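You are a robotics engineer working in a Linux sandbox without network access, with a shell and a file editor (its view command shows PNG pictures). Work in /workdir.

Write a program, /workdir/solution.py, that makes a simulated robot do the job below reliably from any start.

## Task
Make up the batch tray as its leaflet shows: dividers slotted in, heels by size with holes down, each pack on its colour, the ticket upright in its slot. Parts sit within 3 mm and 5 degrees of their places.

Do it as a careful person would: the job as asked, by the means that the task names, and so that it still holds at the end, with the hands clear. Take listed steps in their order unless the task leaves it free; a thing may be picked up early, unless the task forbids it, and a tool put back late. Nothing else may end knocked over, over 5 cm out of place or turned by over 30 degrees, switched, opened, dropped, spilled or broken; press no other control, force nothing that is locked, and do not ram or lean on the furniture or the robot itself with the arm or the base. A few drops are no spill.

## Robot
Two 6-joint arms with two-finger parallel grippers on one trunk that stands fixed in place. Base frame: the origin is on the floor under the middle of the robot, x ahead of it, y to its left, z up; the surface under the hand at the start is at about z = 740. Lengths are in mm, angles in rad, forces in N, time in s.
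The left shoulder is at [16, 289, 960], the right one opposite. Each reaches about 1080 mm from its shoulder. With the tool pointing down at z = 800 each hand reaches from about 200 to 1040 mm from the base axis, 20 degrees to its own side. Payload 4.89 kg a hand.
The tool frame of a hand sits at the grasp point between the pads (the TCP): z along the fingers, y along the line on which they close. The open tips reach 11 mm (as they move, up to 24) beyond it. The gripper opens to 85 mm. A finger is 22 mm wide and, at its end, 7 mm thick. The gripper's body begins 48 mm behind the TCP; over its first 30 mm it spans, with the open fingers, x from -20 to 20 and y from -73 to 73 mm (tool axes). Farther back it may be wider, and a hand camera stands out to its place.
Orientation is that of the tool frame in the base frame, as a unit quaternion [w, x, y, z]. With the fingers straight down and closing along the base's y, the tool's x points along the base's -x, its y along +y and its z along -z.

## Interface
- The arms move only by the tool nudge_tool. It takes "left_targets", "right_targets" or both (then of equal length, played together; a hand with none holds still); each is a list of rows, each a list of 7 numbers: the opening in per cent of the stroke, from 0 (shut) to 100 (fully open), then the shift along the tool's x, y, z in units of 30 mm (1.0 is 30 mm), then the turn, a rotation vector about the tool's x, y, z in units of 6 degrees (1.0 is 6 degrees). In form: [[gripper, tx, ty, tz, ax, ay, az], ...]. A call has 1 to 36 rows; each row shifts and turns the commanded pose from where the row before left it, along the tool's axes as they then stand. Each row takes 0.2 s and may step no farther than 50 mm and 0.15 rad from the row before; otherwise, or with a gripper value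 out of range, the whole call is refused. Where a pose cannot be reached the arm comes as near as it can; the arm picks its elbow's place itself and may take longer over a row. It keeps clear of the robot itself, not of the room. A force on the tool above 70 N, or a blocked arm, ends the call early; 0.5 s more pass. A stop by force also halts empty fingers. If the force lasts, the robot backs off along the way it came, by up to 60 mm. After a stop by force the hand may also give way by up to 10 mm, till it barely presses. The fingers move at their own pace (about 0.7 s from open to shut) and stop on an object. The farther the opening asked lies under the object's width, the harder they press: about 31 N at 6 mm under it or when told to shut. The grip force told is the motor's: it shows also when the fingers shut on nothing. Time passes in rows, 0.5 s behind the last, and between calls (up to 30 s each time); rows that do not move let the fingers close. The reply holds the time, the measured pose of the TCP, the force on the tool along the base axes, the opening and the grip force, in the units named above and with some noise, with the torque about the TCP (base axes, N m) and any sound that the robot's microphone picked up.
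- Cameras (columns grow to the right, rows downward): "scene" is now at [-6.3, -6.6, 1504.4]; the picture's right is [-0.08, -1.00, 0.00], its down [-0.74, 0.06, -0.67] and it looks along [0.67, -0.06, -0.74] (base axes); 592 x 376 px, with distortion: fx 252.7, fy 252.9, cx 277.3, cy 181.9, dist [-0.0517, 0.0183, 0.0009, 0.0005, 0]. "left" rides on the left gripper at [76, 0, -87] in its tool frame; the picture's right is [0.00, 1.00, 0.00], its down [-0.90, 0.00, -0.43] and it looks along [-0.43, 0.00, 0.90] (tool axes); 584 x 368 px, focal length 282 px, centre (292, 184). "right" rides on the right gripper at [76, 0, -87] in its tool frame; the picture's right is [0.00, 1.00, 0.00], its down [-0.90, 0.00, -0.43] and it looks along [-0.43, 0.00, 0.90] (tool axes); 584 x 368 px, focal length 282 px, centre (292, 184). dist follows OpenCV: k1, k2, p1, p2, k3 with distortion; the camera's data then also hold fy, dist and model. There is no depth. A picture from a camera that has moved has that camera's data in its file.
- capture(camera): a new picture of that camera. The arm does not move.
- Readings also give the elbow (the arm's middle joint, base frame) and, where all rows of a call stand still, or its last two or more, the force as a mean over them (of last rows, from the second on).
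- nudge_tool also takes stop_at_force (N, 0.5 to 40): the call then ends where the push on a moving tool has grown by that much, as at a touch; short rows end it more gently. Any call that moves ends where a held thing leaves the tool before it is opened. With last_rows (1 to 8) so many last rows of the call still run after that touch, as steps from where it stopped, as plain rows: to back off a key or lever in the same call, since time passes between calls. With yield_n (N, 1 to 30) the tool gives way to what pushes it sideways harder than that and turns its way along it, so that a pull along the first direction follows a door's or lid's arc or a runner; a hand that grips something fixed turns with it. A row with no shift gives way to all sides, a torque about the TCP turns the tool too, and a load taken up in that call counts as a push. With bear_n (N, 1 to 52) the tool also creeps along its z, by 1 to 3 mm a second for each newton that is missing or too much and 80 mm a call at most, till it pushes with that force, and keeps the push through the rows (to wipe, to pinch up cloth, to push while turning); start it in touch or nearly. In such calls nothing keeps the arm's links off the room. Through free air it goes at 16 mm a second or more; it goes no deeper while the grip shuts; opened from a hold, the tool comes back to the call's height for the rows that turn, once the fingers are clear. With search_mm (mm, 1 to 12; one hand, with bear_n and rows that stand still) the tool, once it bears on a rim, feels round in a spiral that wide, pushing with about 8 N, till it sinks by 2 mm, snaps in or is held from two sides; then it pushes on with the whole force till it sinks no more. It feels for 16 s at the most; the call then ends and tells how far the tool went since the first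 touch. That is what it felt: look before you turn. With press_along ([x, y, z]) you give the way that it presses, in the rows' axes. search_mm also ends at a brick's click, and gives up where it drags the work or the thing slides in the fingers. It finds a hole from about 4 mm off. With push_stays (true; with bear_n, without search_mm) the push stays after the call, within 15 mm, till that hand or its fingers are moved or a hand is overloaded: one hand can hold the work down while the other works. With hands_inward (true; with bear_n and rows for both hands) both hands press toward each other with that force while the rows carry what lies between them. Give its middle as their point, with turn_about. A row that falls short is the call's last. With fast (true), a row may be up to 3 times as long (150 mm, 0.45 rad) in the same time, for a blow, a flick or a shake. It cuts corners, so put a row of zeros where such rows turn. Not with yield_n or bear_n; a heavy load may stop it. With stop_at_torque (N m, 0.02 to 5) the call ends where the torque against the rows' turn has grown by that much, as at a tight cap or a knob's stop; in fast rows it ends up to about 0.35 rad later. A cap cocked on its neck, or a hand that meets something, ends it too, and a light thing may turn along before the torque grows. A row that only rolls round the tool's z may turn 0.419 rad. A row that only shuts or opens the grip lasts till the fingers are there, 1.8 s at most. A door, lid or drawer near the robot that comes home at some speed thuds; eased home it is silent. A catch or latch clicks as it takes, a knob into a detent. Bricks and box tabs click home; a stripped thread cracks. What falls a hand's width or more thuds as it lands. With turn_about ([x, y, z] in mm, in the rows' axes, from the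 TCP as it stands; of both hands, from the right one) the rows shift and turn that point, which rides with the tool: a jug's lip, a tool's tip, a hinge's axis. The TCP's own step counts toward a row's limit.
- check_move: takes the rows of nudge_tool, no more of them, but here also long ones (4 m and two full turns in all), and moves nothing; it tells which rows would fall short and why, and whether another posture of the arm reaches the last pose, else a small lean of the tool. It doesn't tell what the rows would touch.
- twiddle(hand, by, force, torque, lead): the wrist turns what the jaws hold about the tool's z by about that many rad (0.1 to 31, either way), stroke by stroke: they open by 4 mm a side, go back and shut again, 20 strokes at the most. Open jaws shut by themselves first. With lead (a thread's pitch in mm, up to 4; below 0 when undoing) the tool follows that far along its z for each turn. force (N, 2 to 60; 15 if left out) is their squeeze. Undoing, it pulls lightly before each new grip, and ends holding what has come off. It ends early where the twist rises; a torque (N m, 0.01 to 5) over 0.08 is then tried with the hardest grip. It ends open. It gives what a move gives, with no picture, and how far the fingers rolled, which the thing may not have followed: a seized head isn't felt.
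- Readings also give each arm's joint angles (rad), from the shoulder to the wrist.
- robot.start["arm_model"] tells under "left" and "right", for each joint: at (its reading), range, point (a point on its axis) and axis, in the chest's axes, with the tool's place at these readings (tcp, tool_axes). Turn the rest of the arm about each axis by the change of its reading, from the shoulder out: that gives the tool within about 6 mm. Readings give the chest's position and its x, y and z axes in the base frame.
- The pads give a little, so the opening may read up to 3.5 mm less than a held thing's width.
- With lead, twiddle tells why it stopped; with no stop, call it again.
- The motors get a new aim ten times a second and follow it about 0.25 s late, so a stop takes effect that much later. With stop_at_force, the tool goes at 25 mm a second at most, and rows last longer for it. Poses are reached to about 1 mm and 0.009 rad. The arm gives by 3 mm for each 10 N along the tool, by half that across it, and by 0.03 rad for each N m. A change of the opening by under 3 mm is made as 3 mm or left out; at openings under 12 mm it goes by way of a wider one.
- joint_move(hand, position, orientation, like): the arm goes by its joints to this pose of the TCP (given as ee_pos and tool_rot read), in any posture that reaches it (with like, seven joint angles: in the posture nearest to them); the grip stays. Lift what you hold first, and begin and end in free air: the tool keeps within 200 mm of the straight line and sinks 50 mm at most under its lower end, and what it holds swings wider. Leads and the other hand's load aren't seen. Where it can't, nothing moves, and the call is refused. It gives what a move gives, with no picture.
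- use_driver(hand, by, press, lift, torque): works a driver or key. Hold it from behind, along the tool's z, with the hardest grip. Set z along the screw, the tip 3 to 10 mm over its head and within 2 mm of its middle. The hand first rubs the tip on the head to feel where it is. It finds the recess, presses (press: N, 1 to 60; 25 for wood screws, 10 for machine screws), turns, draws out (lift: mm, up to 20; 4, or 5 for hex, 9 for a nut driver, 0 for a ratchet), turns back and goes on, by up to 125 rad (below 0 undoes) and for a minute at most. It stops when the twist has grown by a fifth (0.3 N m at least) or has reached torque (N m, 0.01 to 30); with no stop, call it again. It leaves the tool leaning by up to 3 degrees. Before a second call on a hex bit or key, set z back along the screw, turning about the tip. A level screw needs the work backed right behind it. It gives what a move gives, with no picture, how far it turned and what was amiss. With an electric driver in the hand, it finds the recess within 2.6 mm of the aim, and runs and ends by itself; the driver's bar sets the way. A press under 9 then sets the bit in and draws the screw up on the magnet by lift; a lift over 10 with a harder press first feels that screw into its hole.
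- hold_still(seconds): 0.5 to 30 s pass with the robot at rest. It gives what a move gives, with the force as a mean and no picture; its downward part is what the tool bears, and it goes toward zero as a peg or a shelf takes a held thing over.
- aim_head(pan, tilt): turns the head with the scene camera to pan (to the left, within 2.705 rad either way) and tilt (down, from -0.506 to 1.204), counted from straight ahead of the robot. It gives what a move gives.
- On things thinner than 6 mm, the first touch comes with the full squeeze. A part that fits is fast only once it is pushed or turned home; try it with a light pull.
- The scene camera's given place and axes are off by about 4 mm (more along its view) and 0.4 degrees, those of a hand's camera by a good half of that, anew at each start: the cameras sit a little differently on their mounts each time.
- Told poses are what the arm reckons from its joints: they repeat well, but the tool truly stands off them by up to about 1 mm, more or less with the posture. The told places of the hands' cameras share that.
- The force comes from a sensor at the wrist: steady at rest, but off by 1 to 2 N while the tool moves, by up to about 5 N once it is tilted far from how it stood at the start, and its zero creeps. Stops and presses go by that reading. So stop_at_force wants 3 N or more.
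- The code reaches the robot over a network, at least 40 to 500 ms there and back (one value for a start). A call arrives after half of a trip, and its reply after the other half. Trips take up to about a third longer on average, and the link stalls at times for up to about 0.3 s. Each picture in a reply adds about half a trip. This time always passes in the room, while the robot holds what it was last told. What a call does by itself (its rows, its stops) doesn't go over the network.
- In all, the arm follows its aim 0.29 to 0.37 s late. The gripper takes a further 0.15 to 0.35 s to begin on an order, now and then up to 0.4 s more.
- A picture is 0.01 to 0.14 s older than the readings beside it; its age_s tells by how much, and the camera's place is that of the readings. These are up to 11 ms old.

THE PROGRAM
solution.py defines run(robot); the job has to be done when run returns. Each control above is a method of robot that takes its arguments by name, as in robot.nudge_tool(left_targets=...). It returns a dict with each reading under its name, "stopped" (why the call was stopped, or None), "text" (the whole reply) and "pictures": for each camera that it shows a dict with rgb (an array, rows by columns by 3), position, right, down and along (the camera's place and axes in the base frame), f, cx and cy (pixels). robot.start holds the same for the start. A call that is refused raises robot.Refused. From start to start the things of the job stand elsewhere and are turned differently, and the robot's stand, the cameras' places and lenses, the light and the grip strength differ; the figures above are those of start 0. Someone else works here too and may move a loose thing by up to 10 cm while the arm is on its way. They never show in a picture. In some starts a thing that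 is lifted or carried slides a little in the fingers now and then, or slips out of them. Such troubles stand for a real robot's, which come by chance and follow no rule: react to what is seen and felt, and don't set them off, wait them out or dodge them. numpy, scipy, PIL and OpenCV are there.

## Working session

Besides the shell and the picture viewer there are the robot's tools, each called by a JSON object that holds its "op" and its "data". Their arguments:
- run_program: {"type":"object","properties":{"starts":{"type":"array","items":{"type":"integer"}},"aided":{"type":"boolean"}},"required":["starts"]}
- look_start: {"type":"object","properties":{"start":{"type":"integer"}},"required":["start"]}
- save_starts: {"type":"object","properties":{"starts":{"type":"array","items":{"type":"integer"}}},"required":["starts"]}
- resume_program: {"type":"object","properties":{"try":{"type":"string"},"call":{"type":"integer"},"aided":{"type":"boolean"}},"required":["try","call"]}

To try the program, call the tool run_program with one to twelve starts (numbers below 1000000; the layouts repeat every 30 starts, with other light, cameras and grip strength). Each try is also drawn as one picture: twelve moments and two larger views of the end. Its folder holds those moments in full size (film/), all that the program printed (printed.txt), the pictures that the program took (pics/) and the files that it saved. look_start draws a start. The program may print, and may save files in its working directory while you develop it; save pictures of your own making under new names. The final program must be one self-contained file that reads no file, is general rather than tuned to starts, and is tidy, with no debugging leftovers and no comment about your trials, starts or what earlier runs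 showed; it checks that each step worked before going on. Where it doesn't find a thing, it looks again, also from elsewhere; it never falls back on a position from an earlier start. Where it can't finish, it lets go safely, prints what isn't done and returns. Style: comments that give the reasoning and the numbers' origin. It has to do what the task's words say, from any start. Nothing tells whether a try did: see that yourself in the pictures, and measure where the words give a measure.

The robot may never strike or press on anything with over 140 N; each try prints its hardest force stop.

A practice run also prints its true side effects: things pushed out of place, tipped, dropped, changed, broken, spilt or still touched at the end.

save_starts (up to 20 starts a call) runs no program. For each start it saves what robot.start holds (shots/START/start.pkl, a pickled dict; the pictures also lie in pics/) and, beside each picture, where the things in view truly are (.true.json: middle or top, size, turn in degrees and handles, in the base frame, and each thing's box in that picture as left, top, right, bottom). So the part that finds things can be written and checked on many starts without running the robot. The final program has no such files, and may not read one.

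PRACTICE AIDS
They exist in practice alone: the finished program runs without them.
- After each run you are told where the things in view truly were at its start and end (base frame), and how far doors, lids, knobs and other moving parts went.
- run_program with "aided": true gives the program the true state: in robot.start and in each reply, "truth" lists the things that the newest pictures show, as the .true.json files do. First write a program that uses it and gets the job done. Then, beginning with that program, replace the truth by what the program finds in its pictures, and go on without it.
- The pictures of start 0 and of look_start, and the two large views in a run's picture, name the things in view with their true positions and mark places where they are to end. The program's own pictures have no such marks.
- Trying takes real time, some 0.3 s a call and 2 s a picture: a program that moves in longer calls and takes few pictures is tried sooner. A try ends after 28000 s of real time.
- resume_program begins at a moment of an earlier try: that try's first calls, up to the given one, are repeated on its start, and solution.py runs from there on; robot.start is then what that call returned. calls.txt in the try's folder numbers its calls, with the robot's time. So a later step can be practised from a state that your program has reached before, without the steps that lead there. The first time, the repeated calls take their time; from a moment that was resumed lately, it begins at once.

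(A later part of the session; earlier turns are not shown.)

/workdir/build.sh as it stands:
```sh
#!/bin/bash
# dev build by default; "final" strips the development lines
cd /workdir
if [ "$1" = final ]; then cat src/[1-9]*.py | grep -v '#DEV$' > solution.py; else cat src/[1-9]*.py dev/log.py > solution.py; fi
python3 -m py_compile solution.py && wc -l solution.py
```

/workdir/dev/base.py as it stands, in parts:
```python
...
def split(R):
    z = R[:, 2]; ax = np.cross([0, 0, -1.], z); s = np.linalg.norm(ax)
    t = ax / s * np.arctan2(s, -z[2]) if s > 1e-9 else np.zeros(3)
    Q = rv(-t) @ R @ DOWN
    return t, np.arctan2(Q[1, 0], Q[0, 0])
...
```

View /tmp/a.png

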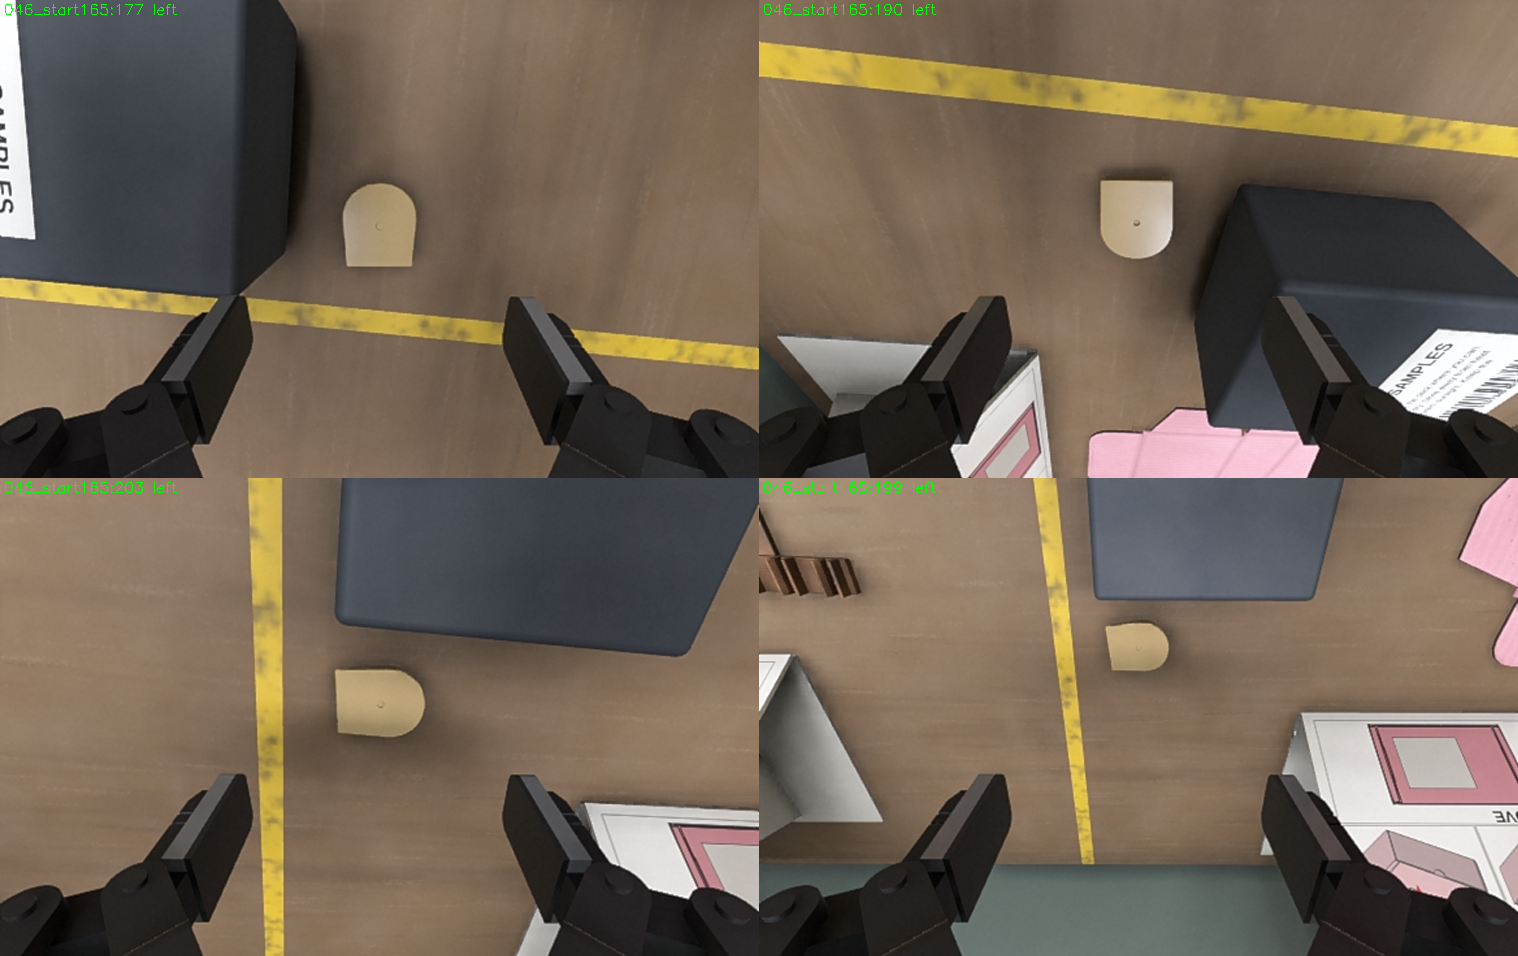

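```bash
cd /workdir && cp -r src dev/src_ctx11a && ./build.sh final && grep -nE '#DEV|log\(|pickle|open\(|dump\(|truth|true_error|show\(|showd\(|start ?[0-9]|\brun [0-9]|trial|tried|earlier|observed|TODO|XXX' solution.py | cut -c1-200; cat > /tmp/unused.py <<'E'
import ast,re,collections,builtins,symtable
src=open('/workdir/solution.py').read(); t=ast.parse(src)
names=collections.Counter(); 
for n in ast.walk(t):
    if isinstance(n,ast.Name) and isinstance(n.ctx,ast.Load): names[n.id]+=1
    if isinstance(n,ast.Attribute) and isinstance(n.ctx,ast.Load): names[n.attr]+=1
defs=set()
for n in ast.walk(t):
    if isinstance(n,(ast.FunctionDef,ast.ClassDef)): defs.add(n.name)
    if isinstance(n,ast.Name) and isinstance(n.ctx,ast.Store): defs.add(n.id)
    if isinstance(n,ast.Attribute) and isinstance(n.ctx,ast.Store): defs.add(n.attr)
    if isinstance(n,ast.alias): defs.add((n.asname or n.name).split('.')[0])
    if isinstance(n,ast.arg): defs.add(n.arg)
print('unused',sorted(d for d in defs if not names[d]))
# undefined globals
st=symtable.symtable(src,'s','exec'); g={s.get_name() for s in st.get_symbols() if s.is_assigned() or s.is_imported() or s.is_namespace()}
def rec(s):
    for y in s.get_symbols():
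        if y.is_global() and y.is_referenced() and y.get_name() not in g and not hasattr(builtins,y.get_name()): print('undefined',s.get_name(),y.get_name())
        if s.get_type()=='function' and y.is_local() and not y.is_referenced() and y.get_name() not in('_','self','.0') and not any(y.get_name() in [z.get_name() for z in c.get_symbols()] for c in s.get_children()): print('unused local',s.get_name(),y.get_name())
    for c in s.get_children(): rec(c)
rec(st)
print('longest line',max(map(len,src.splitlines())))
E
python3 /tmp/unused.py; sed -n 1,85p solution.py
```

```text
2277 solution.py
973:        red, green, blue = np.moveaxis(np.log((cv2.GaussianBlur(view.image, (0, 0), 0.8) + 8) / (usual + 8)), 2, 0)
1592:        # Way made now is counted cheaper, and none under 24 mm is tried, so that the slides are few and long.
1880:        """Measure all that is in the tray once more, since a later step may have touched an earlier one's part."""
2122:        card.shunned.append(tool)       # so that a push that does nothing is not tried twice
unused ['_', '__str__', 'run']
unused local __init__ ring
unused local face_models thickness
unused local fit reach
unused local layer field
unused local yellow_cards turned
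unused local yellow_cards spot
unused local lettering pose
unused local way_through step
unused local way_through turn
unused local play first
unused local __init__ known
unused local cleared height
unused local known without
unused local sighting turns
unused local rolled rolls
unused local presses lowest
unused local lambda grasp
unused local righting leaning
unused local goals_for grasp
unused local relay goals
unused local holds tool
unused local scoops goals
unused local scoops price
unused local overview shift
unused local overview x
unused local overview y
unused local overview yaw
unused local overview pitch
unused local look_round reach
unused local look_round turn
unused local look_round side
unused local carry relief
unused local steps share
longest line 137
"""Make up the batch tray: dividers, heels, packs and ticket, in the leaflet's order.

Every thing is found by fitting a model of its edges to pictures of the hand cameras. Since loose
things can be moved meanwhile, a part is looked at right before it is taken, and the tray right
before the part goes in. The part is then measured where it lies, and corrected if it is off. One
that is gone from its place or from the fingers is looked for and taken again, however it lies.

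Lengths are in mm, angles in rad, forces in N; a pose is a 4 x 4 matrix in the base frame.
"""
import collections
import contextlib
import copy
import functools
import itertools

import cv2
import numpy as np
from scipy import ndimage, stats
from scipy.spatial import ConvexHull
from scipy.spatial.transform import Rotation

DEG = np.pi / 180
HANDS = ("left", "right")
SIDE = {"left": 1, "right": -1}
OTHER = {"left": "right", "right": "left"}


# ------------------------------------------------------------------------------------ poses

def frame(position=(0, 0, 0), turn=(0, 0, 0)):
    pose = np.eye(4)
    pose[:3, :3] = cv2.Rodrigues(np.array(turn, float))[0]
    pose[:3, 3] = position
    return pose


def flat(x, y, z, yaw=0.0):
    return frame((x, y, z), (0, 0, yaw))


def pitched(angle):
    return frame(turn=(0, angle, 0))


def raised(pose, height):
    return frame((0, 0, height)) @ pose


def inverse(pose):
    return np.linalg.inv(pose)


def apply(pose, points):
    return np.asarray(points, float) @ pose[:3, :3].T + pose[:3, 3]


def offset(a, b):
    """Shift and rotation vector that lead from pose a to pose b, in a's axes."""
    step = inverse(a) @ b
    return np.r_[step[:3, 3], Rotation.from_matrix(step[:3, :3]).as_rotvec()]


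def distance(a, b):
    return np.linalg.norm(a[:2, 3] - b[:2, 3])


def yaw_of(pose):
    return np.arctan2(pose[1, 0], pose[0, 0])


def is_level(pose):
    return pose[2, 2] > np.cos(0.5 * DEG)


def wrap(angle):
    return (angle + np.pi) % (2 * np.pi) - np.pi


def corners(xs, ys, zs):
    return np.array(list(itertools.product(xs, ys, zs)), float)


# ----------------------------------------------------------------------------------- shapes
# All sizes were measured on close pictures of the parts. The tray's frame lies on the bench under
# the middle of its inside: x along its length toward the packs, y toward the ticket's slot.
```

{"op": "run_program", "data": {"starts": [1000,1001,1002,1003,1004,1005,1006,1007,1008,1009]}}

```text
start 1000: the program ran to its end; ended at 686 s after 318 calls; force stops 0; side effects: none; picture: runs/047_start1000/film.png
truly, at the start (base frame, mm): wooden batch tray middle [707.0, -60.0, 754.0], turned -90.0 degrees; small bare heel middle [662.0, -510.0, 748.0], turned 43.0 degrees; small bare heel middle [716.0, 385.0, 748.0], turned -166.0 degrees; banded pack of grey covers middle [533.0, -215.0, 751.0], turned -91.0 degrees; medium bare heel middle [627.0, 329.0, 749.0], turned -57.0 degrees; medium bare heel middle [567.0, -395.0, 749.0], turned 11.0 degrees; banded pack of white covers middle [917.0, -323.0, 751.0], turned -37.0 degrees; large bare heel middle [853.0, -454.0, 751.0], turned 22.0 degrees; large bare heel middle [772.0, 299.0, 751.0], turned 0.0 degrees; banded pack of red covers middle [691.0, -325.0, 751.0], turned 113.0 degrees; long divider middle [748.0, 234.0, 757.0], turned 4.0 degrees; short divider middle [753.0, 174.0, 757.0], turned 4.0 degrees; long divider middle [750.0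, 204.0, 757.0], turned 4.0 degrees; short divider middle [755.0, 144.0, 757.0], turned 4.0 degrees; yellow batch ticket middle [881.0, 37.0, 775.0], turned -105.0 degrees; divider rack middle [751.0, 189.0, 747.0], turned -86.0 degrees
truly, at the end (base frame, mm): wooden batch tray middle [705.0, -57.0, 754.0], turned -90.0 degrees; small bare heel middle [620.0, -19.0, 754.0], turned -90.0 degrees; small bare heel middle [620.0, 63.0, 754.0], turned -90.0 degrees; banded pack of grey covers middle [619.0, -139.0, 757.0], turned -90.0 degrees; medium bare heel middle [698.0, 62.0, 756.0], turned -89.0 degrees; medium bare heel middle [698.0, -20.0, 756.0], turned -89.0 degrees; banded pack of white covers middle [698.0, -138.0, 757.0], turned -90.0 degrees; large bare heel middle [775.0, -18.0, 757.0], turned -90.0 degrees; large bare heel middle [776.0, 61.0, 757.0], turned -90.0 degrees; banded pack of red covers middle [774.0, -138.0, 757.0], turned -90.0 degrees; long divider middle [736.0, -57.0, 757.0], turned -90.0 degrees; short divider middle [698.0, 21.0, 757.0], turned 0.0 degrees; long divider middle [659.0, -57.0, 757.0], turned -90.0 degrees; short divider middle [698.0, -61.0, 757.0], turned 0.0 degrees; yellow batch ticket middle [830.0, -138.0, 779.0], turned -90.0 degrees; feed plate middle [660.0, -610.0, 761.0], turned 0.0 degrees
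The long divider did not go in.
The long divider did not go in.
The tray is made up, and every part was seen in its place.

start 1001: the program ran to its end; ended at 653 s after 286 calls; force stops 0; side effects: none; picture: runs/047_start1001/film.png
truly, at the start (base frame, mm): wooden batch tray middle [644.0, 65.0, 754.0], turned -90.0 degrees; small bare heel middle [518.0, -321.0, 748.0], turned -115.0 degrees; small bare heel middle [807.0, 414.0, 748.0], turned 22.0 degrees; banded pack of grey covers middle [553.0, -193.0, 751.0], turned 38.0 degrees; medium bare heel middle [573.0, 463.0, 749.0], turned 12.0 degrees; medium bare heel middle [524.0, -418.0, 749.0], turned -53.0 degrees; banded pack of white covers middle [870.0, -255.0, 751.0], turned 103.0 degrees; large bare heel middle [807.0, -398.0, 751.0], turned 40.0 degrees; large bare heel middle [666.0, 448.0, 751.0], turned 40.0 degrees; banded pack of red covers middle [713.0, -210.0, 751.0], turned -77.0 degrees; long divider middle [655.0, 350.0, 757.0], turned 0.0 degrees; short divider middle [655.0, 290.0, 757.0], turned 0.0 degrees; long divider middle [655.0, 320.0, 757.0], turned 0.0 degrees; short divider middle [655.0, 260.0, 757.0], turned 0.0 degrees; yellow batch ticket middle [826.0, 112.0, 775.0], turned -74.0 degrees; feed plate middle [610.0, -510.0, 761.0], turned 0.0 degrees
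truly, at the end (base frame, mm): wooden batch tray middle [643.0, 66.0, 754.0], turned -89.0 degrees; small bare heel middle [557.0, 102.0, 754.0], turned -89.0 degrees; small bare heel middle [556.0, 183.0, 754.0], turned -89.0 degrees; banded pack of grey covers middle [558.0, -17.0, 757.0], turned -90.0 degrees; medium bare heel middle [634.0, 184.0, 756.0], turned -87.0 degrees; medium bare heel middle [635.0, 102.0, 756.0], turned -89.0 degrees; banded pack of white covers middle [636.0, -16.0, 757.0], turned -89.0 degrees; large bare heel middle [714.0, 104.0, 757.0], turned -89.0 degrees; large bare heel middle [712.0, 185.0, 757.0], turned -89.0 degrees; banded pack of red covers middle [715.0, -14.0, 757.0], turned -91.0 degrees; long divider middle [674.0, 66.0, 757.0], turned -89.0 degrees; short divider middle [635.0, 143.0, 757.0], turned 1.0 degrees; long divider middle [597.0, 65.0, 757.0], turned -89.0 degrees; short divider middle [636.0, 61.0, 757.0], turned 1.0 degrees; yellow batch ticket middle [768.0, -15.0, 779.0], turned -89.0 degrees; star nut middle [513.0, -650.0, 749.0], turned -90.0 degrees
The tray is made up, and every part was seen in its place.

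start 1002: the program ran to its end; ended at 671 s after 307 calls; force stops 0; side effects: none; picture: runs/047_start1002/film.png
truly, at the start (base frame, mm): wooden batch tray middle [692.0, 11.0, 754.0], turned -89.0 degrees; small bare heel middle [551.0, -490.0, 748.0], turned -26.0 degrees; small bare heel middle [867.0, 407.0, 748.0], turned -167.0 degrees; banded pack of grey covers middle [577.0, -370.0, 751.0], turned -94.0 degrees; medium bare heel middle [579.0, 417.0, 749.0], turned -51.0 degrees; medium bare heel middle [671.0, -474.0, 749.0], turned -143.0 degrees; banded pack of white covers middle [752.0, -200.0, 751.0], turned -179.0 degrees; large bare heel middle [802.0, -429.0, 751.0], turned 24.0 degrees; large bare heel middle [672.0, 420.0, 751.0], turned -49.0 degrees; banded pack of red covers middle [682.0, -322.0, 751.0], turned -70.0 degrees; long divider middle [697.0, 313.0, 757.0], turned 2.0 degrees; short divider middle [699.0, 253.0, 757.0], turned 2.0 degrees; long divider middle [698.0, 283.0, 757.0], turned 2.0 degrees; short divider middle [700.0, 223.0, 757.0], turned 2.0 degrees; yellow batch ticket middle [864.0, 165.0, 775.0], turned -86.0 degrees; divider rack middle [698.0, 268.0, 747.0], turned -88.0 degrees
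truly, at the end (base frame, mm): wooden batch tray middle [690.0, 13.0, 754.0], turned -89.0 degrees; small bare heel middle [606.0, 50.0, 754.0], turned -89.0 degrees; small bare heel middle [603.0, 132.0, 754.0], turned -89.0 degrees; banded pack of grey covers middle [606.0, -68.0, 757.0], turned -89.0 degrees; medium bare heel middle [681.0, 131.0, 756.0], turned -90.0 degrees; medium bare heel middle [684.0, 51.0, 756.0], turned -92.0 degrees; banded pack of white covers middle [684.0, -68.0, 757.0], turned -90.0 degrees; large bare heel middle [761.0, 52.0, 757.0], turned -88.0 degrees; large bare heel middle [760.0, 134.0, 757.0], turned -89.0 degrees; banded pack of red covers middle [762.0, -66.0, 757.0], turned -89.0 degrees; long divider middle [722.0, 14.0, 757.0], turned -89.0 degrees; short divider middle [682.0, 91.0, 757.0], turned 1.0 degrees; long divider middle [644.0, 13.0, 757.0], turned -89.0 degrees; short divider middle [683.0, 9.0, 757.0], turned 1.0 degrees; yellow batch ticket middle [816.0, -67.0, 779.0], turned -89.0 degrees; feed plate middle [660.0, -560.0, 761.0], turned 0.0 degrees
Trying again, as the fingers did not get hold of the medium heel.
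The tray is made up, and every part was seen in its place.

start 1003: the program ran to its end; ended at 600 s after 283 calls; force stops 0; side effects: none; picture: runs/047_start1003/film.png
truly, at the start (base frame, mm): wooden batch tray middle [633.0, -43.0, 754.0], turned -94.0 degrees; small bare heel middle [585.0, -507.0, 748.0], turned 161.0 degrees; small bare heel middle [705.0, 340.0, 748.0], turned -87.0 degrees; banded pack of grey covers middle [545.0, -312.0, 751.0], turned -98.0 degrees; medium bare heel middle [500.0, 307.0, 749.0], turned 118.0 degrees; medium bare heel middle [704.0, -500.0, 749.0], turned -140.0 degrees; banded pack of white covers middle [883.0, -317.0, 751.0], turned 149.0 degrees; large bare heel middle [831.0, -424.0, 751.0], turned 22.0 degrees; large bare heel middle [593.0, 311.0, 751.0], turned -157.0 degrees; banded pack of red covers middle [667.0, -343.0, 751.0], turned -106.0 degrees; long divider middle [655.0, 250.0, 757.0], turned 0.0 degrees; short divider middle [655.0, 190.0, 757.0], turned 0.0 degrees; long divider middle [655.0, 220.0, 757.0], turned 0.0 degrees; short divider middle [655.0, 160.0, 757.0], turned 0.0 degrees; yellow batch ticket middle [824.0, 11.0, 775.0], turned -87.0 degrees; feed plate middle [610.0, -610.0, 761.0], turned 0.0 degrees
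truly, at the end (base frame, mm): wooden batch tray middle [633.0, -42.0, 754.0], turned -94.0 degrees; small bare heel middle [550.0, 0.0, 754.0], turned -92.0 degrees; small bare heel middle [556.0, 83.0, 754.0], turned -93.0 degrees; banded pack of grey covers middle [540.0, -118.0, 757.0], turned -94.0 degrees; medium bare heel middle [633.0, 77.0, 756.0], turned -94.0 degrees; medium bare heel middle [629.0, -6.0, 756.0], turned -93.0 degrees; banded pack of white covers middle [620.0, -124.0, 757.0], turned -93.0 degrees; large bare heel middle [708.0, -10.0, 757.0], turned -95.0 degrees; large bare heel middle [712.0, 72.0, 757.0], turned -93.0 degrees; banded pack of red covers middle [699.0, -128.0, 757.0], turned -94.0 degrees; long divider middle [665.0, -44.0, 757.0], turned -94.0 degrees; short divider middle [631.0, 36.0, 757.0], turned -4.0 degrees; long divider middle [586.0, -39.0, 757.0], turned -94.0 degrees; short divider middle [625.0, -46.0, 757.0], turned -4.0 degrees; yellow batch ticket middle [752.0, -132.0, 779.0], turned -93.0 degrees; address label middle [703.0, 485.0, 815.0], turned -90.0 degrees
The tray is made up, and every part was seen in its place.

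start 1004: the program ran to its end; ended at 596 s after 288 calls; force stops 0; side effects: none; picture: runs/047_start1004/film.png
truly, at the start (base frame, mm): wooden batch tray middle [639.0, 44.0, 754.0], turned -89.0 degrees; small bare heel middle [506.0, -213.0, 748.0], turned -112.0 degrees; small bare heel middle [739.0, 471.0, 748.0], turned 69.0 degrees; banded pack of grey covers middle [830.0, -181.0, 751.0], turned 95.0 degrees; medium bare heel middle [520.0, 493.0, 749.0], turned 78.0 degrees; medium bare heel middle [585.0, -368.0, 749.0], turned -160.0 degrees; banded pack of white covers middle [734.0, -259.0, 751.0], turned -94.0 degrees; large bare heel middle [800.0, -379.0, 751.0], turned 170.0 degrees; large bare heel middle [646.0, 476.0, 751.0], turned -17.0 degrees; banded pack of red covers middle [620.0, -218.0, 751.0], turned -133.0 degrees; long divider middle [724.0, 361.0, 757.0], turned 6.0 degrees; short divider middle [730.0, 302.0, 757.0], turned 6.0 degrees; long divider middle [727.0, 332.0, 757.0], turned 6.0 degrees; short divider middle [733.0, 272.0, 757.0], turned 6.0 degrees; yellow batch ticket middle [855.0, 53.0, 775.0], turned -68.0 degrees; divider rack middle [729.0, 317.0, 747.0], turned -84.0 degrees
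truly, at the end (base frame, mm): wooden batch tray middle [636.0, 45.0, 754.0], turned -89.0 degrees; small bare heel middle [551.0, 81.0, 754.0], turned -89.0 degrees; small bare heel middle [547.0, 163.0, 754.0], turned -88.0 degrees; banded pack of grey covers middle [553.0, -37.0, 757.0], turned -88.0 degrees; medium bare heel middle [626.0, 163.0, 756.0], turned -89.0 degrees; medium bare heel middle [628.0, 82.0, 756.0], turned -88.0 degrees; banded pack of white covers middle [631.0, -37.0, 757.0], turned -89.0 degrees; large bare heel middle [704.0, 165.0, 757.0], turned -89.0 degrees; large bare heel middle [707.0, 83.0, 757.0], turned -88.0 degrees; banded pack of red covers middle [710.0, -35.0, 757.0], turned -89.0 degrees; long divider middle [669.0, 46.0, 757.0], turned -89.0 degrees; short divider middle [627.0, 123.0, 757.0], turned 1.0 degrees; long divider middle [591.0, 44.0, 757.0], turned -89.0 degrees; short divider middle [630.0, 41.0, 757.0], turned 2.0 degrees; yellow batch ticket middle [764.0, -34.0, 779.0], turned -89.0 degrees; star nut middle [513.0, -650.0, 749.0], turned -90.0 degrees
The tray is made up, and every part was seen in its place.

start 1005: the program ran to its end; ended at 544 s after 258 calls; force stops 0; side effects: none; picture: runs/047_start1005/film.png
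truly, at the start (base frame, mm): wooden batch tray middle [717.0, -66.0, 754.0], turned -80.0 degrees; small bare heel middle [604.0, -464.0, 748.0], turned 86.0 degrees; small bare heel middle [925.0, 359.0, 748.0], turned 95.0 degrees; banded pack of grey covers middle [665.0, -379.0, 751.0], turned 177.0 degrees; medium bare heel middle [605.0, 241.0, 749.0], turned 89.0 degrees; medium bare heel middle [677.0, -512.0, 749.0], turned -49.0 degrees; banded pack of white covers middle [1006.0, -334.0, 751.0], turned -30.0 degrees; large bare heel middle [863.0, -510.0, 751.0], turned -104.0 degrees; large bare heel middle [718.0, 403.0, 751.0], turned 147.0 degrees; banded pack of red covers middle [801.0, -374.0, 751.0], turned 67.0 degrees; long divider middle [816.0, 242.0, 757.0], turned -2.0 degrees; short divider middle [814.0, 182.0, 757.0], turned -2.0 degrees; long divider middle [815.0, 212.0, 757.0], turned -2.0 degrees; short divider middle [813.0, 152.0, 757.0], turned -2.0 degrees; yellow batch ticket middle [929.0, 5.0, 775.0], turned -88.0 degrees; feed plate middle [710.0, -610.0, 761.0], turned 0.0 degrees
truly, at the end (base frame, mm): wooden batch tray middle [715.0, -64.0, 754.0], turned -80.0 degrees; small bare heel middle [625.0, -43.0, 754.0], turned -79.0 degrees; small bare heel middle [610.0, 37.0, 754.0], turned -79.0 degrees; banded pack of grey covers middle [645.0, -160.0, 757.0], turned -79.0 degrees; medium bare heel middle [687.0, 50.0, 756.0], turned -78.0 degrees; medium bare heel middle [702.0, -30.0, 756.0], turned -79.0 degrees; banded pack of white covers middle [722.0, -146.0, 757.0], turned -80.0 degrees; large bare heel middle [778.0, -14.0, 757.0], turned -80.0 degrees; large bare heel middle [763.0, 65.0, 757.0], turned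 -82.0 degrees; banded pack of red covers middle [798.0, -131.0, 757.0], turned -79.0 degrees; long divider middle [746.0, -59.0, 757.0], turned -80.0 degrees; short divider middle [694.0, 11.0, 757.0], turned 10.0 degrees; long divider middle [669.0, -73.0, 757.0], turned -80.0 degrees; short divider middle [709.0, -70.0, 757.0], turned 10.0 degrees; yellow batch ticket middle [853.0, -122.0, 779.0], turned 100.0 degrees; feed plate middle [710.0, -610.0, 761.0], turned 0.0 degrees
The tray is made up, and every part was seen in its place.

start 1006: the program ran to its end; ended at 561 s after 262 calls; force stops 0; side effects: none; picture: runs/047_start1006/film.png
truly, at the start (base frame, mm): wooden batch tray middle [698.0, -9.0, 754.0], turned -88.0 degrees; small bare heel middle [603.0, -430.0, 748.0], turned 54.0 degrees; small bare heel middle [717.0, 412.0, 748.0], turned 2.0 degrees; banded pack of grey covers middle [578.0, -296.0, 751.0], turned -120.0 degrees; medium bare heel middle [566.0, 418.0, 749.0], turned -113.0 degrees; medium bare heel middle [797.0, -364.0, 749.0], turned -45.0 degrees; banded pack of white covers middle [843.0, -263.0, 751.0], turned -158.0 degrees; large bare heel middle [900.0, -369.0, 751.0], turned 73.0 degrees; large bare heel middle [671.0, 488.0, 751.0], turned -113.0 degrees; banded pack of red covers middle [698.0, -300.0, 751.0], turned -82.0 degrees; long divider middle [748.0, 300.0, 757.0], turned 5.0 degrees; short divider middle [754.0, 240.0, 757.0], turned 5.0 degrees; long divider middle [751.0, 270.0, 757.0], turned 5.0 degrees; short divider middle [756.0, 210.0, 757.0], turned 5.0 degrees; yellow batch ticket middle [885.0, 55.0, 775.0], turned -81.0 degrees; feed plate middle [660.0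, -560.0, 761.0], turned 0.0 degrees
truly, at the end (base frame, mm): wooden batch tray middle [697.0, -9.0, 754.0], turned -88.0 degrees; small bare heel middle [611.0, 24.0, 754.0], turned -88.0 degrees; small bare heel middle [608.0, 107.0, 754.0], turned -88.0 degrees; banded pack of grey covers middle [616.0, -94.0, 757.0], turned -88.0 degrees; medium bare heel middle [685.0, 111.0, 756.0], turned -86.0 degrees; medium bare heel middle [689.0, 27.0, 756.0], turned -88.0 degrees; banded pack of white covers middle [694.0, -90.0, 757.0], turned -87.0 degrees; large bare heel middle [768.0, 33.0, 757.0], turned -88.0 degrees; large bare heel middle [765.0, 112.0, 757.0], turned -88.0 degrees; banded pack of red covers middle [771.0, -88.0, 757.0], turned -89.0 degrees; long divider middle [730.0, -8.0, 757.0], turned -88.0 degrees; short divider middle [688.0, 69.0, 757.0], turned 2.0 degrees; long divider middle [651.0, -10.0, 757.0], turned -88.0 degrees; short divider middle [690.0, -13.0, 757.0], turned 2.0 degrees; yellow batch ticket middle [826.0, -87.0, 779.0], turned -88.0 degrees; feed plate middle [660.0, -560.0, 761.0], turned 0.0 degrees
The tray is made up, and every part was seen in its place.

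start 1007: the program ran to its end; ended at 716 s after 272 calls; force stops 0; side effects: none; picture: runs/047_start1007/film.png
truly, at the start (base frame, mm): wooden batch tray middle [673.0, 78.0, 754.0], turned 1.0 degrees; small bare heel middle [639.0, -435.0, 748.0], turned 94.0 degrees; small bare heel middle [876.0, 414.0, 748.0], turned -65.0 degrees; banded pack of grey covers middle [570.0, -260.0, 751.0], turned -19.0 degrees; medium bare heel middle [542.0, 484.0, 749.0], turned 146.0 degrees; medium bare heel middle [693.0, -363.0, 749.0], turned 23.0 degrees; banded pack of white covers middle [905.0, -179.0, 751.0], turned -163.0 degrees; large bare heel middle [864.0, -314.0, 751.0], turned -72.0 degrees; large bare heel middle [669.0, 478.0, 751.0], turned -141.0 degrees; banded pack of red covers middle [704.0, -154.0, 751.0], turned -74.0 degrees; long divider middle [688.0, 341.0, 757.0], turned -2.0 degrees; short divider middle [686.0, 281.0, 757.0], turned -2.0 degrees; long divider middle [687.0, 311.0, 757.0], turned -2.0 degrees; short divider middle [686.0, 251.0, 757.0], turned -2.0 degrees; yellow batch ticket middle [880.0, 140.0, 775.0], turned -90.0 degrees; feed plate middle [660.0, -510.0, 761.0], turned 0.0 degrees
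truly, at the end (base frame, mm): wooden batch tray middle [670.0, 79.0, 754.0], turned 1.0 degrees; small bare heel middle [553.0, -10.0, 754.0], turned 1.0 degrees; small bare heel middle [635.0, -7.0, 754.0], turned 2.0 degrees; banded pack of grey covers middle [755.0, -5.0, 757.0], turned 1.0 degrees; medium bare heel middle [553.0, 70.0, 755.0], turned 0.0 degrees; medium bare heel middle [634.0, 70.0, 756.0], turned 1.0 degrees; banded pack of white covers middle [752.0, 73.0, 757.0], turned 1.0 degrees; large bare heel middle [632.0, 148.0, 757.0], turned 2.0 degrees; large bare heel middle [549.0, 146.0, 757.0], turned 1.0 degrees; banded pack of red covers middle [750.0, 151.0, 757.0], turned 0.0 degrees; long divider middle [670.0, 110.0, 757.0], turned 1.0 degrees; short divider middle [593.0, 70.0, 757.0], turned -89.0 degrees; long divider middle [672.0, 33.0, 757.0], turned 1.0 degrees; short divider middle [675.0, 72.0, 757.0], turned -89.0 degrees; yellow batch ticket middle [749.0, 205.0, 779.0], turned 1.0 degrees; star nut middle [563.0, -650.0, 749.0], turned -90.0 degrees
The tray is made up, and every part was seen in its place.

start 1008: the program ran to its end; ended at 647 s after 289 calls; force stops 0; side effects: none; picture: runs/047_start1008/film.png
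truly, at the start (base frame, mm): wooden batch tray middle [697.0, -7.0, 754.0], turned -90.0 degrees; small bare heel middle [701.0, -356.0, 748.0], turned 88.0 degrees; small bare heel middle [780.0, 410.0, 748.0], turned -174.0 degrees; banded pack of grey covers middle [607.0, -261.0, 751.0], turned 23.0 degrees; medium bare heel middle [597.0, 439.0, 749.0], turned -140.0 degrees; medium bare heel middle [715.0, -456.0, 749.0], turned 150.0 degrees; banded pack of white covers middle [778.0, -271.0, 751.0], turned -104.0 degrees; large bare heel middle [941.0, -396.0, 751.0], turned 111.0 degrees; large bare heel middle [689.0, 432.0, 751.0], turned -156.0 degrees; banded pack of red covers middle [968.0, -244.0, 751.0], turned 69.0 degrees; long divider middle [712.0, 347.0, 757.0], turned -2.0 degrees; short divider middle [710.0, 287.0, 757.0], turned -2.0 degrees; long divider middle [711.0, 317.0, 757.0], turned -2.0 degrees; short divider middle [708.0, 257.0, 757.0], turned -2.0 degrees; yellow batch ticket middle [885.0, 74.0, 775.0], turned -89.0 degrees; divider rack middle [710.0, 302.0, 747.0], turned -92.0 degrees
truly, at the end (base frame, mm): wooden batch tray middle [697.0, -6.0, 754.0], turned -89.0 degrees; small bare heel middle [611.0, 29.0, 754.0], turned -89.0 degrees; small bare heel middle [611.0, 112.0, 754.0], turned -89.0 degrees; banded pack of grey covers middle [613.0, -89.0, 757.0], turned -90.0 degrees; medium bare heel middle [689.0, 113.0, 756.0], turned -88.0 degrees; medium bare heel middle [690.0, 31.0, 756.0], turned -89.0 degrees; banded pack of white covers middle [690.0, -88.0, 757.0], turned -89.0 degrees; large bare heel middle [767.0, 32.0, 757.0], turned -89.0 degrees; large bare heel middle [767.0, 114.0, 757.0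], turned -89.0 degrees; banded pack of red covers middle [768.0, -86.0, 757.0], turned -90.0 degrees; long divider middle [729.0, -5.0, 757.0], turned -89.0 degrees; short divider middle [689.0, 72.0, 757.0], turned 1.0 degrees; long divider middle [651.0, -7.0, 757.0], turned -89.0 degrees; short divider middle [690.0, -10.0, 757.0], turned 1.0 degrees; yellow batch ticket middle [824.0, -86.0, 779.0], turned -89.0 degrees; feed plate middle [660.0, -560.0, 761.0], turned 0.0 degrees
The tray is made up, and every part was seen in its place.

start 1009: the program ran to its end; ended at 651 s after 306 calls; force stops 0; side effects: none; picture: runs/047_start1009/film.png
truly, at the start (base frame, mm): wooden batch tray middle [778.0, 46.0, 754.0], turned -100.0 degrees; small bare heel middle [684.0, -342.0, 748.0], turned 15.0 degrees; small bare heel middle [1005.0, 426.0, 748.0], turned 47.0 degrees; banded pack of grey covers middle [753.0, -228.0, 751.0], turned -8.0 degrees; medium bare heel middle [676.0, 467.0, 749.0], turned -99.0 degrees; medium bare heel middle [824.0, -322.0, 749.0], turned 74.0 degrees; banded pack of white covers middle [989.0, -33.0, 751.0], turned -94.0 degrees; large bare heel middle [898.0, -210.0, 751.0], turned 66.0 degrees; large bare heel middle [756.0, 439.0, 751.0], turned -157.0 degrees; banded pack of red covers middle [959.0, -346.0, 751.0], turned 7.0 degrees; long divider middle [805.0, 350.0, 757.0], turned 0.0 degrees; short divider middle [805.0, 290.0, 757.0], turned 0.0 degrees; long divider middle [805.0, 320.0, 757.0], turned 0.0 degrees; short divider middle [805.0, 260.0, 757.0], turned 0.0 degrees; yellow batch ticket middle [992.0, 174.0, 775.0], turned -100.0 degrees; divider rack middle [805.0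, 305.0, 747.0], turned -90.0 degrees
truly, at the end (base frame, mm): wooden batch tray middle [777.0, 48.0, 754.0], turned -100.0 degrees; small bare heel middle [701.0, 99.0, 754.0], turned -101.0 degrees; small bare heel middle [714.0, 180.0, 754.0], turned -100.0 degrees; banded pack of grey covers middle [678.0, -17.0, 757.0], turned -100.0 degrees; medium bare heel middle [791.0, 168.0, 756.0], turned -102.0 degrees; medium bare heel middle [777.0, 85.0, 756.0], turned -99.0 degrees; banded pack of white covers middle [755.0, -32.0, 757.0], turned -98.0 degrees; large bare heel middle [854.0, 71.0, 757.0], turned -100.0 degrees; large bare heel middle [868.0, 151.0, 757.0], turned -99.0 degrees; banded pack of red covers middle [834.0, -44.0, 757.0], turned -100.0 degrees; long divider middle [809.0, 42.0, 757.0], turned -100.0 degrees; short divider middle [784.0, 126.0, 757.0], turned -10.0 degrees; long divider middle [732.0, 56.0, 757.0], turned -100.0 degrees; short divider middle [770.0, 45.0, 757.0], turned -10.0 degrees; yellow batch ticket middle [887.0, -55.0, 779.0], turned -100.0 degrees; star nut middle [663.0, -650.0, 749.0], turned -90.0 degrees
The tray is made up, and every part was seen in its place.
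```

```bash
cd /workdir && cat > dev/score.py <<'E'
import sys,numpy as np
# rows: start, then x y yaw of: tray s s grey m m white l l red L S L S ticket
P={'s':[(-119,-78),(-37,-78)],'m':[(-119,0),(-37,0)],'l':[(-119,78),(-37,78)],'grey':[(82,-78)],'white':[(82,0)],'red':[(82,78)],'L':[(0,39),(0,-39)],'S':[(-78,0),(4,0)],'T':[(82,132)]}
K='s s grey m m white l l red L S L S T'.split()
for line in open(sys.argv[1]):
    a=np.array(line.replace(',',' ').split(),float)
    if not len(a): continue
    st=int(a[0]); a=a[1:].reshape(-1,3); assert len(a)==15,(st,len(a))
    def errs(dy):
        t=np.radians(a[0,2]+dy); R=np.array([[np.cos(t),np.sin(t)],[-np.sin(t),np.cos(t)]]); out=[]
        for k,p in zip(K,a[1:]):
            q=R@(p[:2]-a[0,:2])+[0,7]; e=min((q-np.array(g) for g in P[k]),key=np.linalg.norm)
            d=p[2]-a[0,2]-dy-(90 if k=='S' else 0); m=180 if k in'LST' else 360
            out.append((*e,(d+m/2)%m-m/2))
        return np.array(out)
    dy=min(np.linspace(-.5,.5,21),key=lambda d:(errs(d)[:,:2]**2).sum())
    s=f'{st}'
    for d in (0,dy):
        e=errs(d); n=np.linalg.norm(e[:,:2],axis=1); s+=f' | yaw{d:+.2f}: worst {n.max():.1f} mm ({K[n.argmax()]}) {np.abs(e[:,2]).max():.1f} deg'
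    print(s, np.round(n,1))
E
cat > dev/r047.txt <<'E'
1000 705 -57 -90, 620 -19 -90, 620 63 -90, 619 -139 -90, 698 62 -89, 698 -20 -89, 698 -138 -90, 775 -18 -90, 776 61 -90, 774 -138 -90, 736 -57 -90, 698 21 0, 659 -57 -90, 698 -61 0, 830 -138 -90
1001 643 66 -89, 557 102 -89, 556 183 -89, 558 -17 -90, 634 184 -87, 635 102 -89, 636 -16 -89, 714 104 -89, 712 185 -89, 715 -14 -91, 674 66 -89, 635 143 1, 597 65 -89, 636 61 1, 768 -15 -89
1002 690 13 -89, 606 50 -89, 603 132 -89, 606 -68 -89, 681 131 -90, 684 51 -92, 684 -68 -90, 761 52 -88, 760 134 -89, 762 -66 -89, 722 14 -89, 682 91 1, 644 13 -89, 683 9 1, 816 -67 -89
1003 633 -42 -94, 550 0 -92, 556 83 -93, 540 -118 -94, 633 77 -94, 629 -6 -93, 620 -124 -93, 708 -10 -95, 712 72 -93, 699 -128 -94, 665 -44 -94, 631 36 -4, 586 -39 -94, 625 -46 -4, 752 -132 -93
1004 636 45 -89, 551 81 -89, 547 163 -88, 553 -37 -88, 626 163 -89, 628 82 -88, 631 -37 -89, 704 165 -89, 707 83 -88, 710 -35 -89, 669 46 -89, 627 123 1, 591 44 -89, 630 41 2, 764 -34 -89
1005 715 -64 -80, 625 -43 -79, 610 37 -79, 645 -160 -79, 687 50 -78, 702 -30 -79, 722 -146 -80, 778 -14 -80, 763 65 -82, 798 -131 -79, 746 -59 -80, 694 11 10, 669 -73 -80, 709 -70 10, 853 -122 100
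1006 697 -9 -88, 611 24 -88, 608 107 -88, 616 -94 -88, 685 111 -86, 689 27 -88, 694 -90 -87, 768 33 -88, 765 112 -88, 771 -88 -89, 730 -8 -88, 688 69 2, 651 -10 -88, 690 -13 2, 826 -87 -88
1007 670 79 1, 553 -10 1, 635 -7 2, 755 -5 1, 553 70 0, 634 70 1, 752 73 1, 632 148 2, 549 146 1, 750 151 0, 670 110 1, 593 70 -89, 672 33 1, 675 72 -89, 749 205 1
1008 697 -6 -89, 611 29 -89, 611 112 -89, 613 -89 -90, 689 113 -88, 690 31 -89, 690 -88 -89, 767 32 -89, 767 114 -89, 768 -86 -90, 729 -5 -89, 689 72 1, 651 -7 -89, 690 -10 1, 824 -86 -89
1009 777 48 -100, 701 99 -101, 714 180 -100, 678 -17 -100, 791 168 -102, 777 85 -99, 755 -32 -98, 854 71 -100, 868 151 -99, 834 -44 -100, 809 42 -100, 784 126 -10, 732 56 -100, 770 45 -10, 887 -55 -100
E
python3 dev/score.py dev/r047.txt
```

```text
1000 | yaw+0.00: worst 2.2 mm (red) 1.0 deg | yaw-0.05: worst 2.3 mm (l) 1.1 deg [0.9 0.9 0.9 0.1 0.  1.  2.3 0.9 2.2 1.  0.1 0.  0.  1.1]
1001 | yaw+0.00: worst 1.8 mm (T) 2.0 deg | yaw-0.30: worst 1.1 mm (T) 2.3 deg [0.6 1.1 1.  1.1 1.1 1.  0.5 1.  1.1 1.1 0.9 0.4 0.9 1.1]
1002 | yaw+0.00: worst 2.5 mm (grey) 3.0 deg | yaw-0.30: worst 2.1 mm (red) 2.7 deg [1.8 1.2 2.  1.1 1.8 1.1 1.2 1.2 2.1 0.6 0.1 0.6 0.1 0.5]
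1003 | yaw+0.00: worst 2.5 mm (grey) 2.0 deg | yaw+0.15: worst 2.7 mm (grey) 1.8 deg [0.9 0.6 2.7 1.  1.5 0.8 1.7 0.2 0.9 0.2 0.4 1.1 0.9 0.3]
1004 | yaw+0.00: worst 2.0 mm (s) 1.0 deg | yaw+0.30: worst 1.9 mm (grey) 0.7 deg [1.2 1.6 1.9 0.9 0.2 0.2 0.6 1.  1.2 1.  0.3 1.  0.9 1.2]
1005 | yaw+0.00: worst 2.0 mm (m) 2.0 deg | yaw+0.40: worst 1.8 mm (red) 2.4 deg [0.3 0.7 1.2 1.8 1.3 0.9 0.8 0.9 1.8 0.9 0.5 1.  0.8 0.3]
1006 | yaw+0.00: worst 2.9 mm (l) 2.0 deg | yaw+0.10: worst 2.8 mm (l) 1.9 deg [0.9 0.4 0.9 1.5 0.8 1.6 2.8 1.5 0.3 1.  0.9 0.7 0.3 1.3]
1007 | yaw+0.00: worst 2.1 mm (l) 1.0 deg | yaw+0.40: worst 2.0 mm (m) 1.4 deg [1.1 0.1 1.4 2.  1.4 1.  1.3 1.1 1.  1.3 0.8 0.9 0.8 1. ]
1008 | yaw+0.00: worst 1.6 mm (red) 1.0 deg | yaw-0.30: worst 1.5 mm (red) 1.3 deg [1.1 0.4 0.  0.5 0.5 1.  0.6 0.5 1.5 0.6 0.1 0.4 0.1 1.1]
1009 | yaw+0.00: worst 1.9 mm (l) 2.0 deg | yaw-0.20: worst 2.1 mm (red) 2.2 deg [1.2 0.5 1.  1.7 0.7 0.8 1.  1.5 2.1 0.6 0.1 0.3 0.7 1.5]
```

View /workdir/runs/047_start1000/film.png

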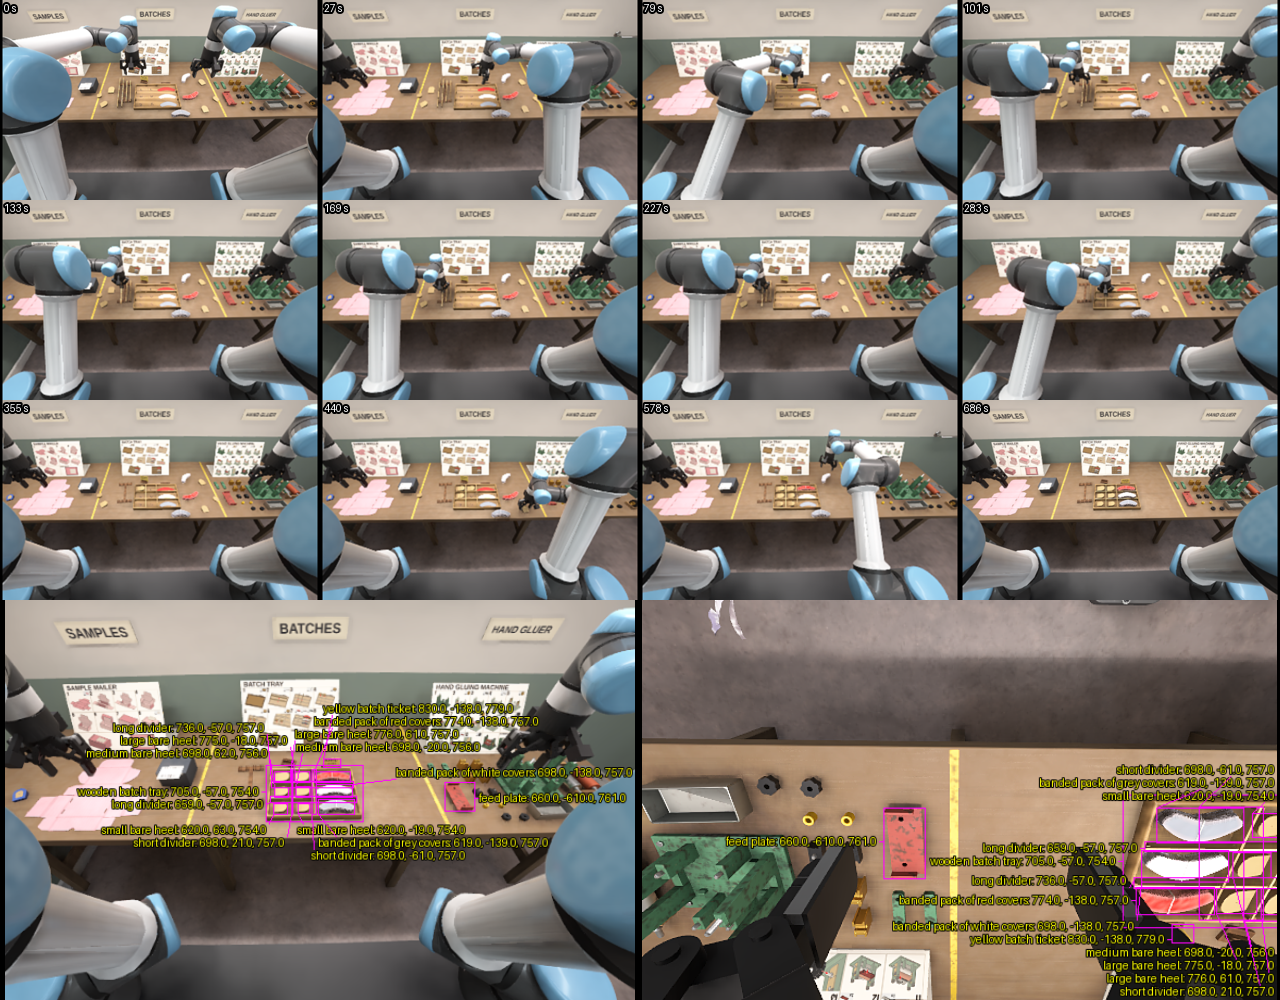

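```bash
cd /workdir && cat >> dev/score.py <<'E'
    ALL=globals().setdefault('ALL',[]); ALL.append(e)
A=np.array(ALL)
for i,k in enumerate(K): print(f'{k:6}','mean',A[:,i].mean(0).round(2),'sd',A[:,i].std(0).round(2))
E
python3 dev/score.py dev/r047.txt | tail -14; grep -h FINAL runs/046*/log.txt runs/045*/log.txt | cut -c1-140; ls runs/047_start1006/pics | tail -8
```

```text
s      mean [-0.02  0.11  0.18] sd [0.7  0.81 0.68]
s      mean [-0.19 -0.25  0.38] sd [0.66 0.47 0.28]
grey   mean [-0.37 -0.67 -0.02] sd [0.87 0.94 0.46]
m      mean [ 0.35 -0.22  0.38] sd [1.1  0.52 1.36]
m      mean [0.43 0.18 0.18] sd [0.71 0.66 1.07]
white  mean [-0.25 -0.36  0.28] sd [0.62 0.64 0.82]
l      mean [-0.46  0.18  0.08] sd [1.05 0.91 0.62]
l      mean [0.36 0.14 0.08] sd [0.73 0.69 0.94]
red    mean [-0.97 -0.21 -0.42] sd [0.56 1.05 0.73]
L      mean [ 0.06 -0.1  -0.02] sd [0.45 0.75 0.27]
S      mean [ 0.18  0.   -0.02] sd [0.39 0.3  0.27]
L      mean [ 0.13 -0.07 -0.02] sd [0.46 0.54 0.27]
S      mean [0.27 0.04 0.08] sd [0.43 0.42 0.33]
T      mean [-0.12  0.29  0.08] sd [0.48 0.84 0.37]
FINAL [] [0.5 0.2 0.4 0.1 1.3 0.2 0.7 1.  0.6 0.5 0.9 0.2 1.1 1. ]
FINAL [] [0.6 0.2 0.2 0.4 0.1 1.  1.  1.5 0.1 0.3 1.5 0.7 1.5 1.5]
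FINAL [] [0.  0.1 0.1 0.1 1.7 1.2 1.1 1.  1.2 0.8 1.5 1.1 0.4 1.2]
FINAL [] [0.4 0.3 0.2 0.2 0.9 1.4 0.6 1.  0.4 0.9 0.8 0.3 1.3 1.8]
FINAL [] [0.1 0.1 0.1 0.  1.2 0.9 0.4 1.4 0.6 1.3 0.5 0.3 1.3 1.3]
FINAL [] [0.3 0.2 0.1 0.3 0.5 0.9 0.9 1.3 1.9 0.1 0.8 1.3 2.1 1.2]
FINAL [] [0.  0.  0.  0.3 1.  1.5 0.4 0.7 1.3 0.1 1.7 1.6 1.3 1. ]
FINAL [] [0.1 0.  0.4 0.5 0.3 1.3 1.2 0.3 0.2 1.5 1.4 0.4 0.7 1.4]
FINAL [] [0.4 0.1 0.3 0.1 0.4 0.8 0.7 0.8 0.5 1.3 1.  0.5 0.8 0.5]
FINAL [] [0.3 0.3 0.1 0.1 1.  0.4 0.7 1.  1.2 1.1 0.8 1.5 1.1 0.4]
FINAL [] [0.8 0.1 0.4 0.3 0.2 0.9 1.1 0.9 0.8 1.1 0.6 1.5 1.1 1. ]
FINAL [] [0.8 0.  0.4 0.5 2.  0.7 0.1 1.7 0.4 0.5 0.7 0.4 1.2 1.6]
FINAL [] [0.3 0.3 0.1 0.1 1.5 0.3 0.3 1.8 1.5 0.3 1.1 1.2 1.2 1.6]
FINAL [] [0.1 0.4 0.1 0.2 0.5 1.4 1.3 0.6 1.  0.8 2.2 1.3 1.2 0.8]
FINAL ['ticket'] [1.  0.  0.3 0.2 1.  0.4 1.8 1.  0.7 1.  0.7 1.8 0.4]
FINAL [] [0.9 0.1 0.3 0.2 0.8 0.3 1.8 1.  0.7 1.2 0.9 1.7 0.3 1.1]
295_left.json
295_left.png
298_right.json
298_right.png
300_right.json
300_right.png
302_right.json
302_right.png
```

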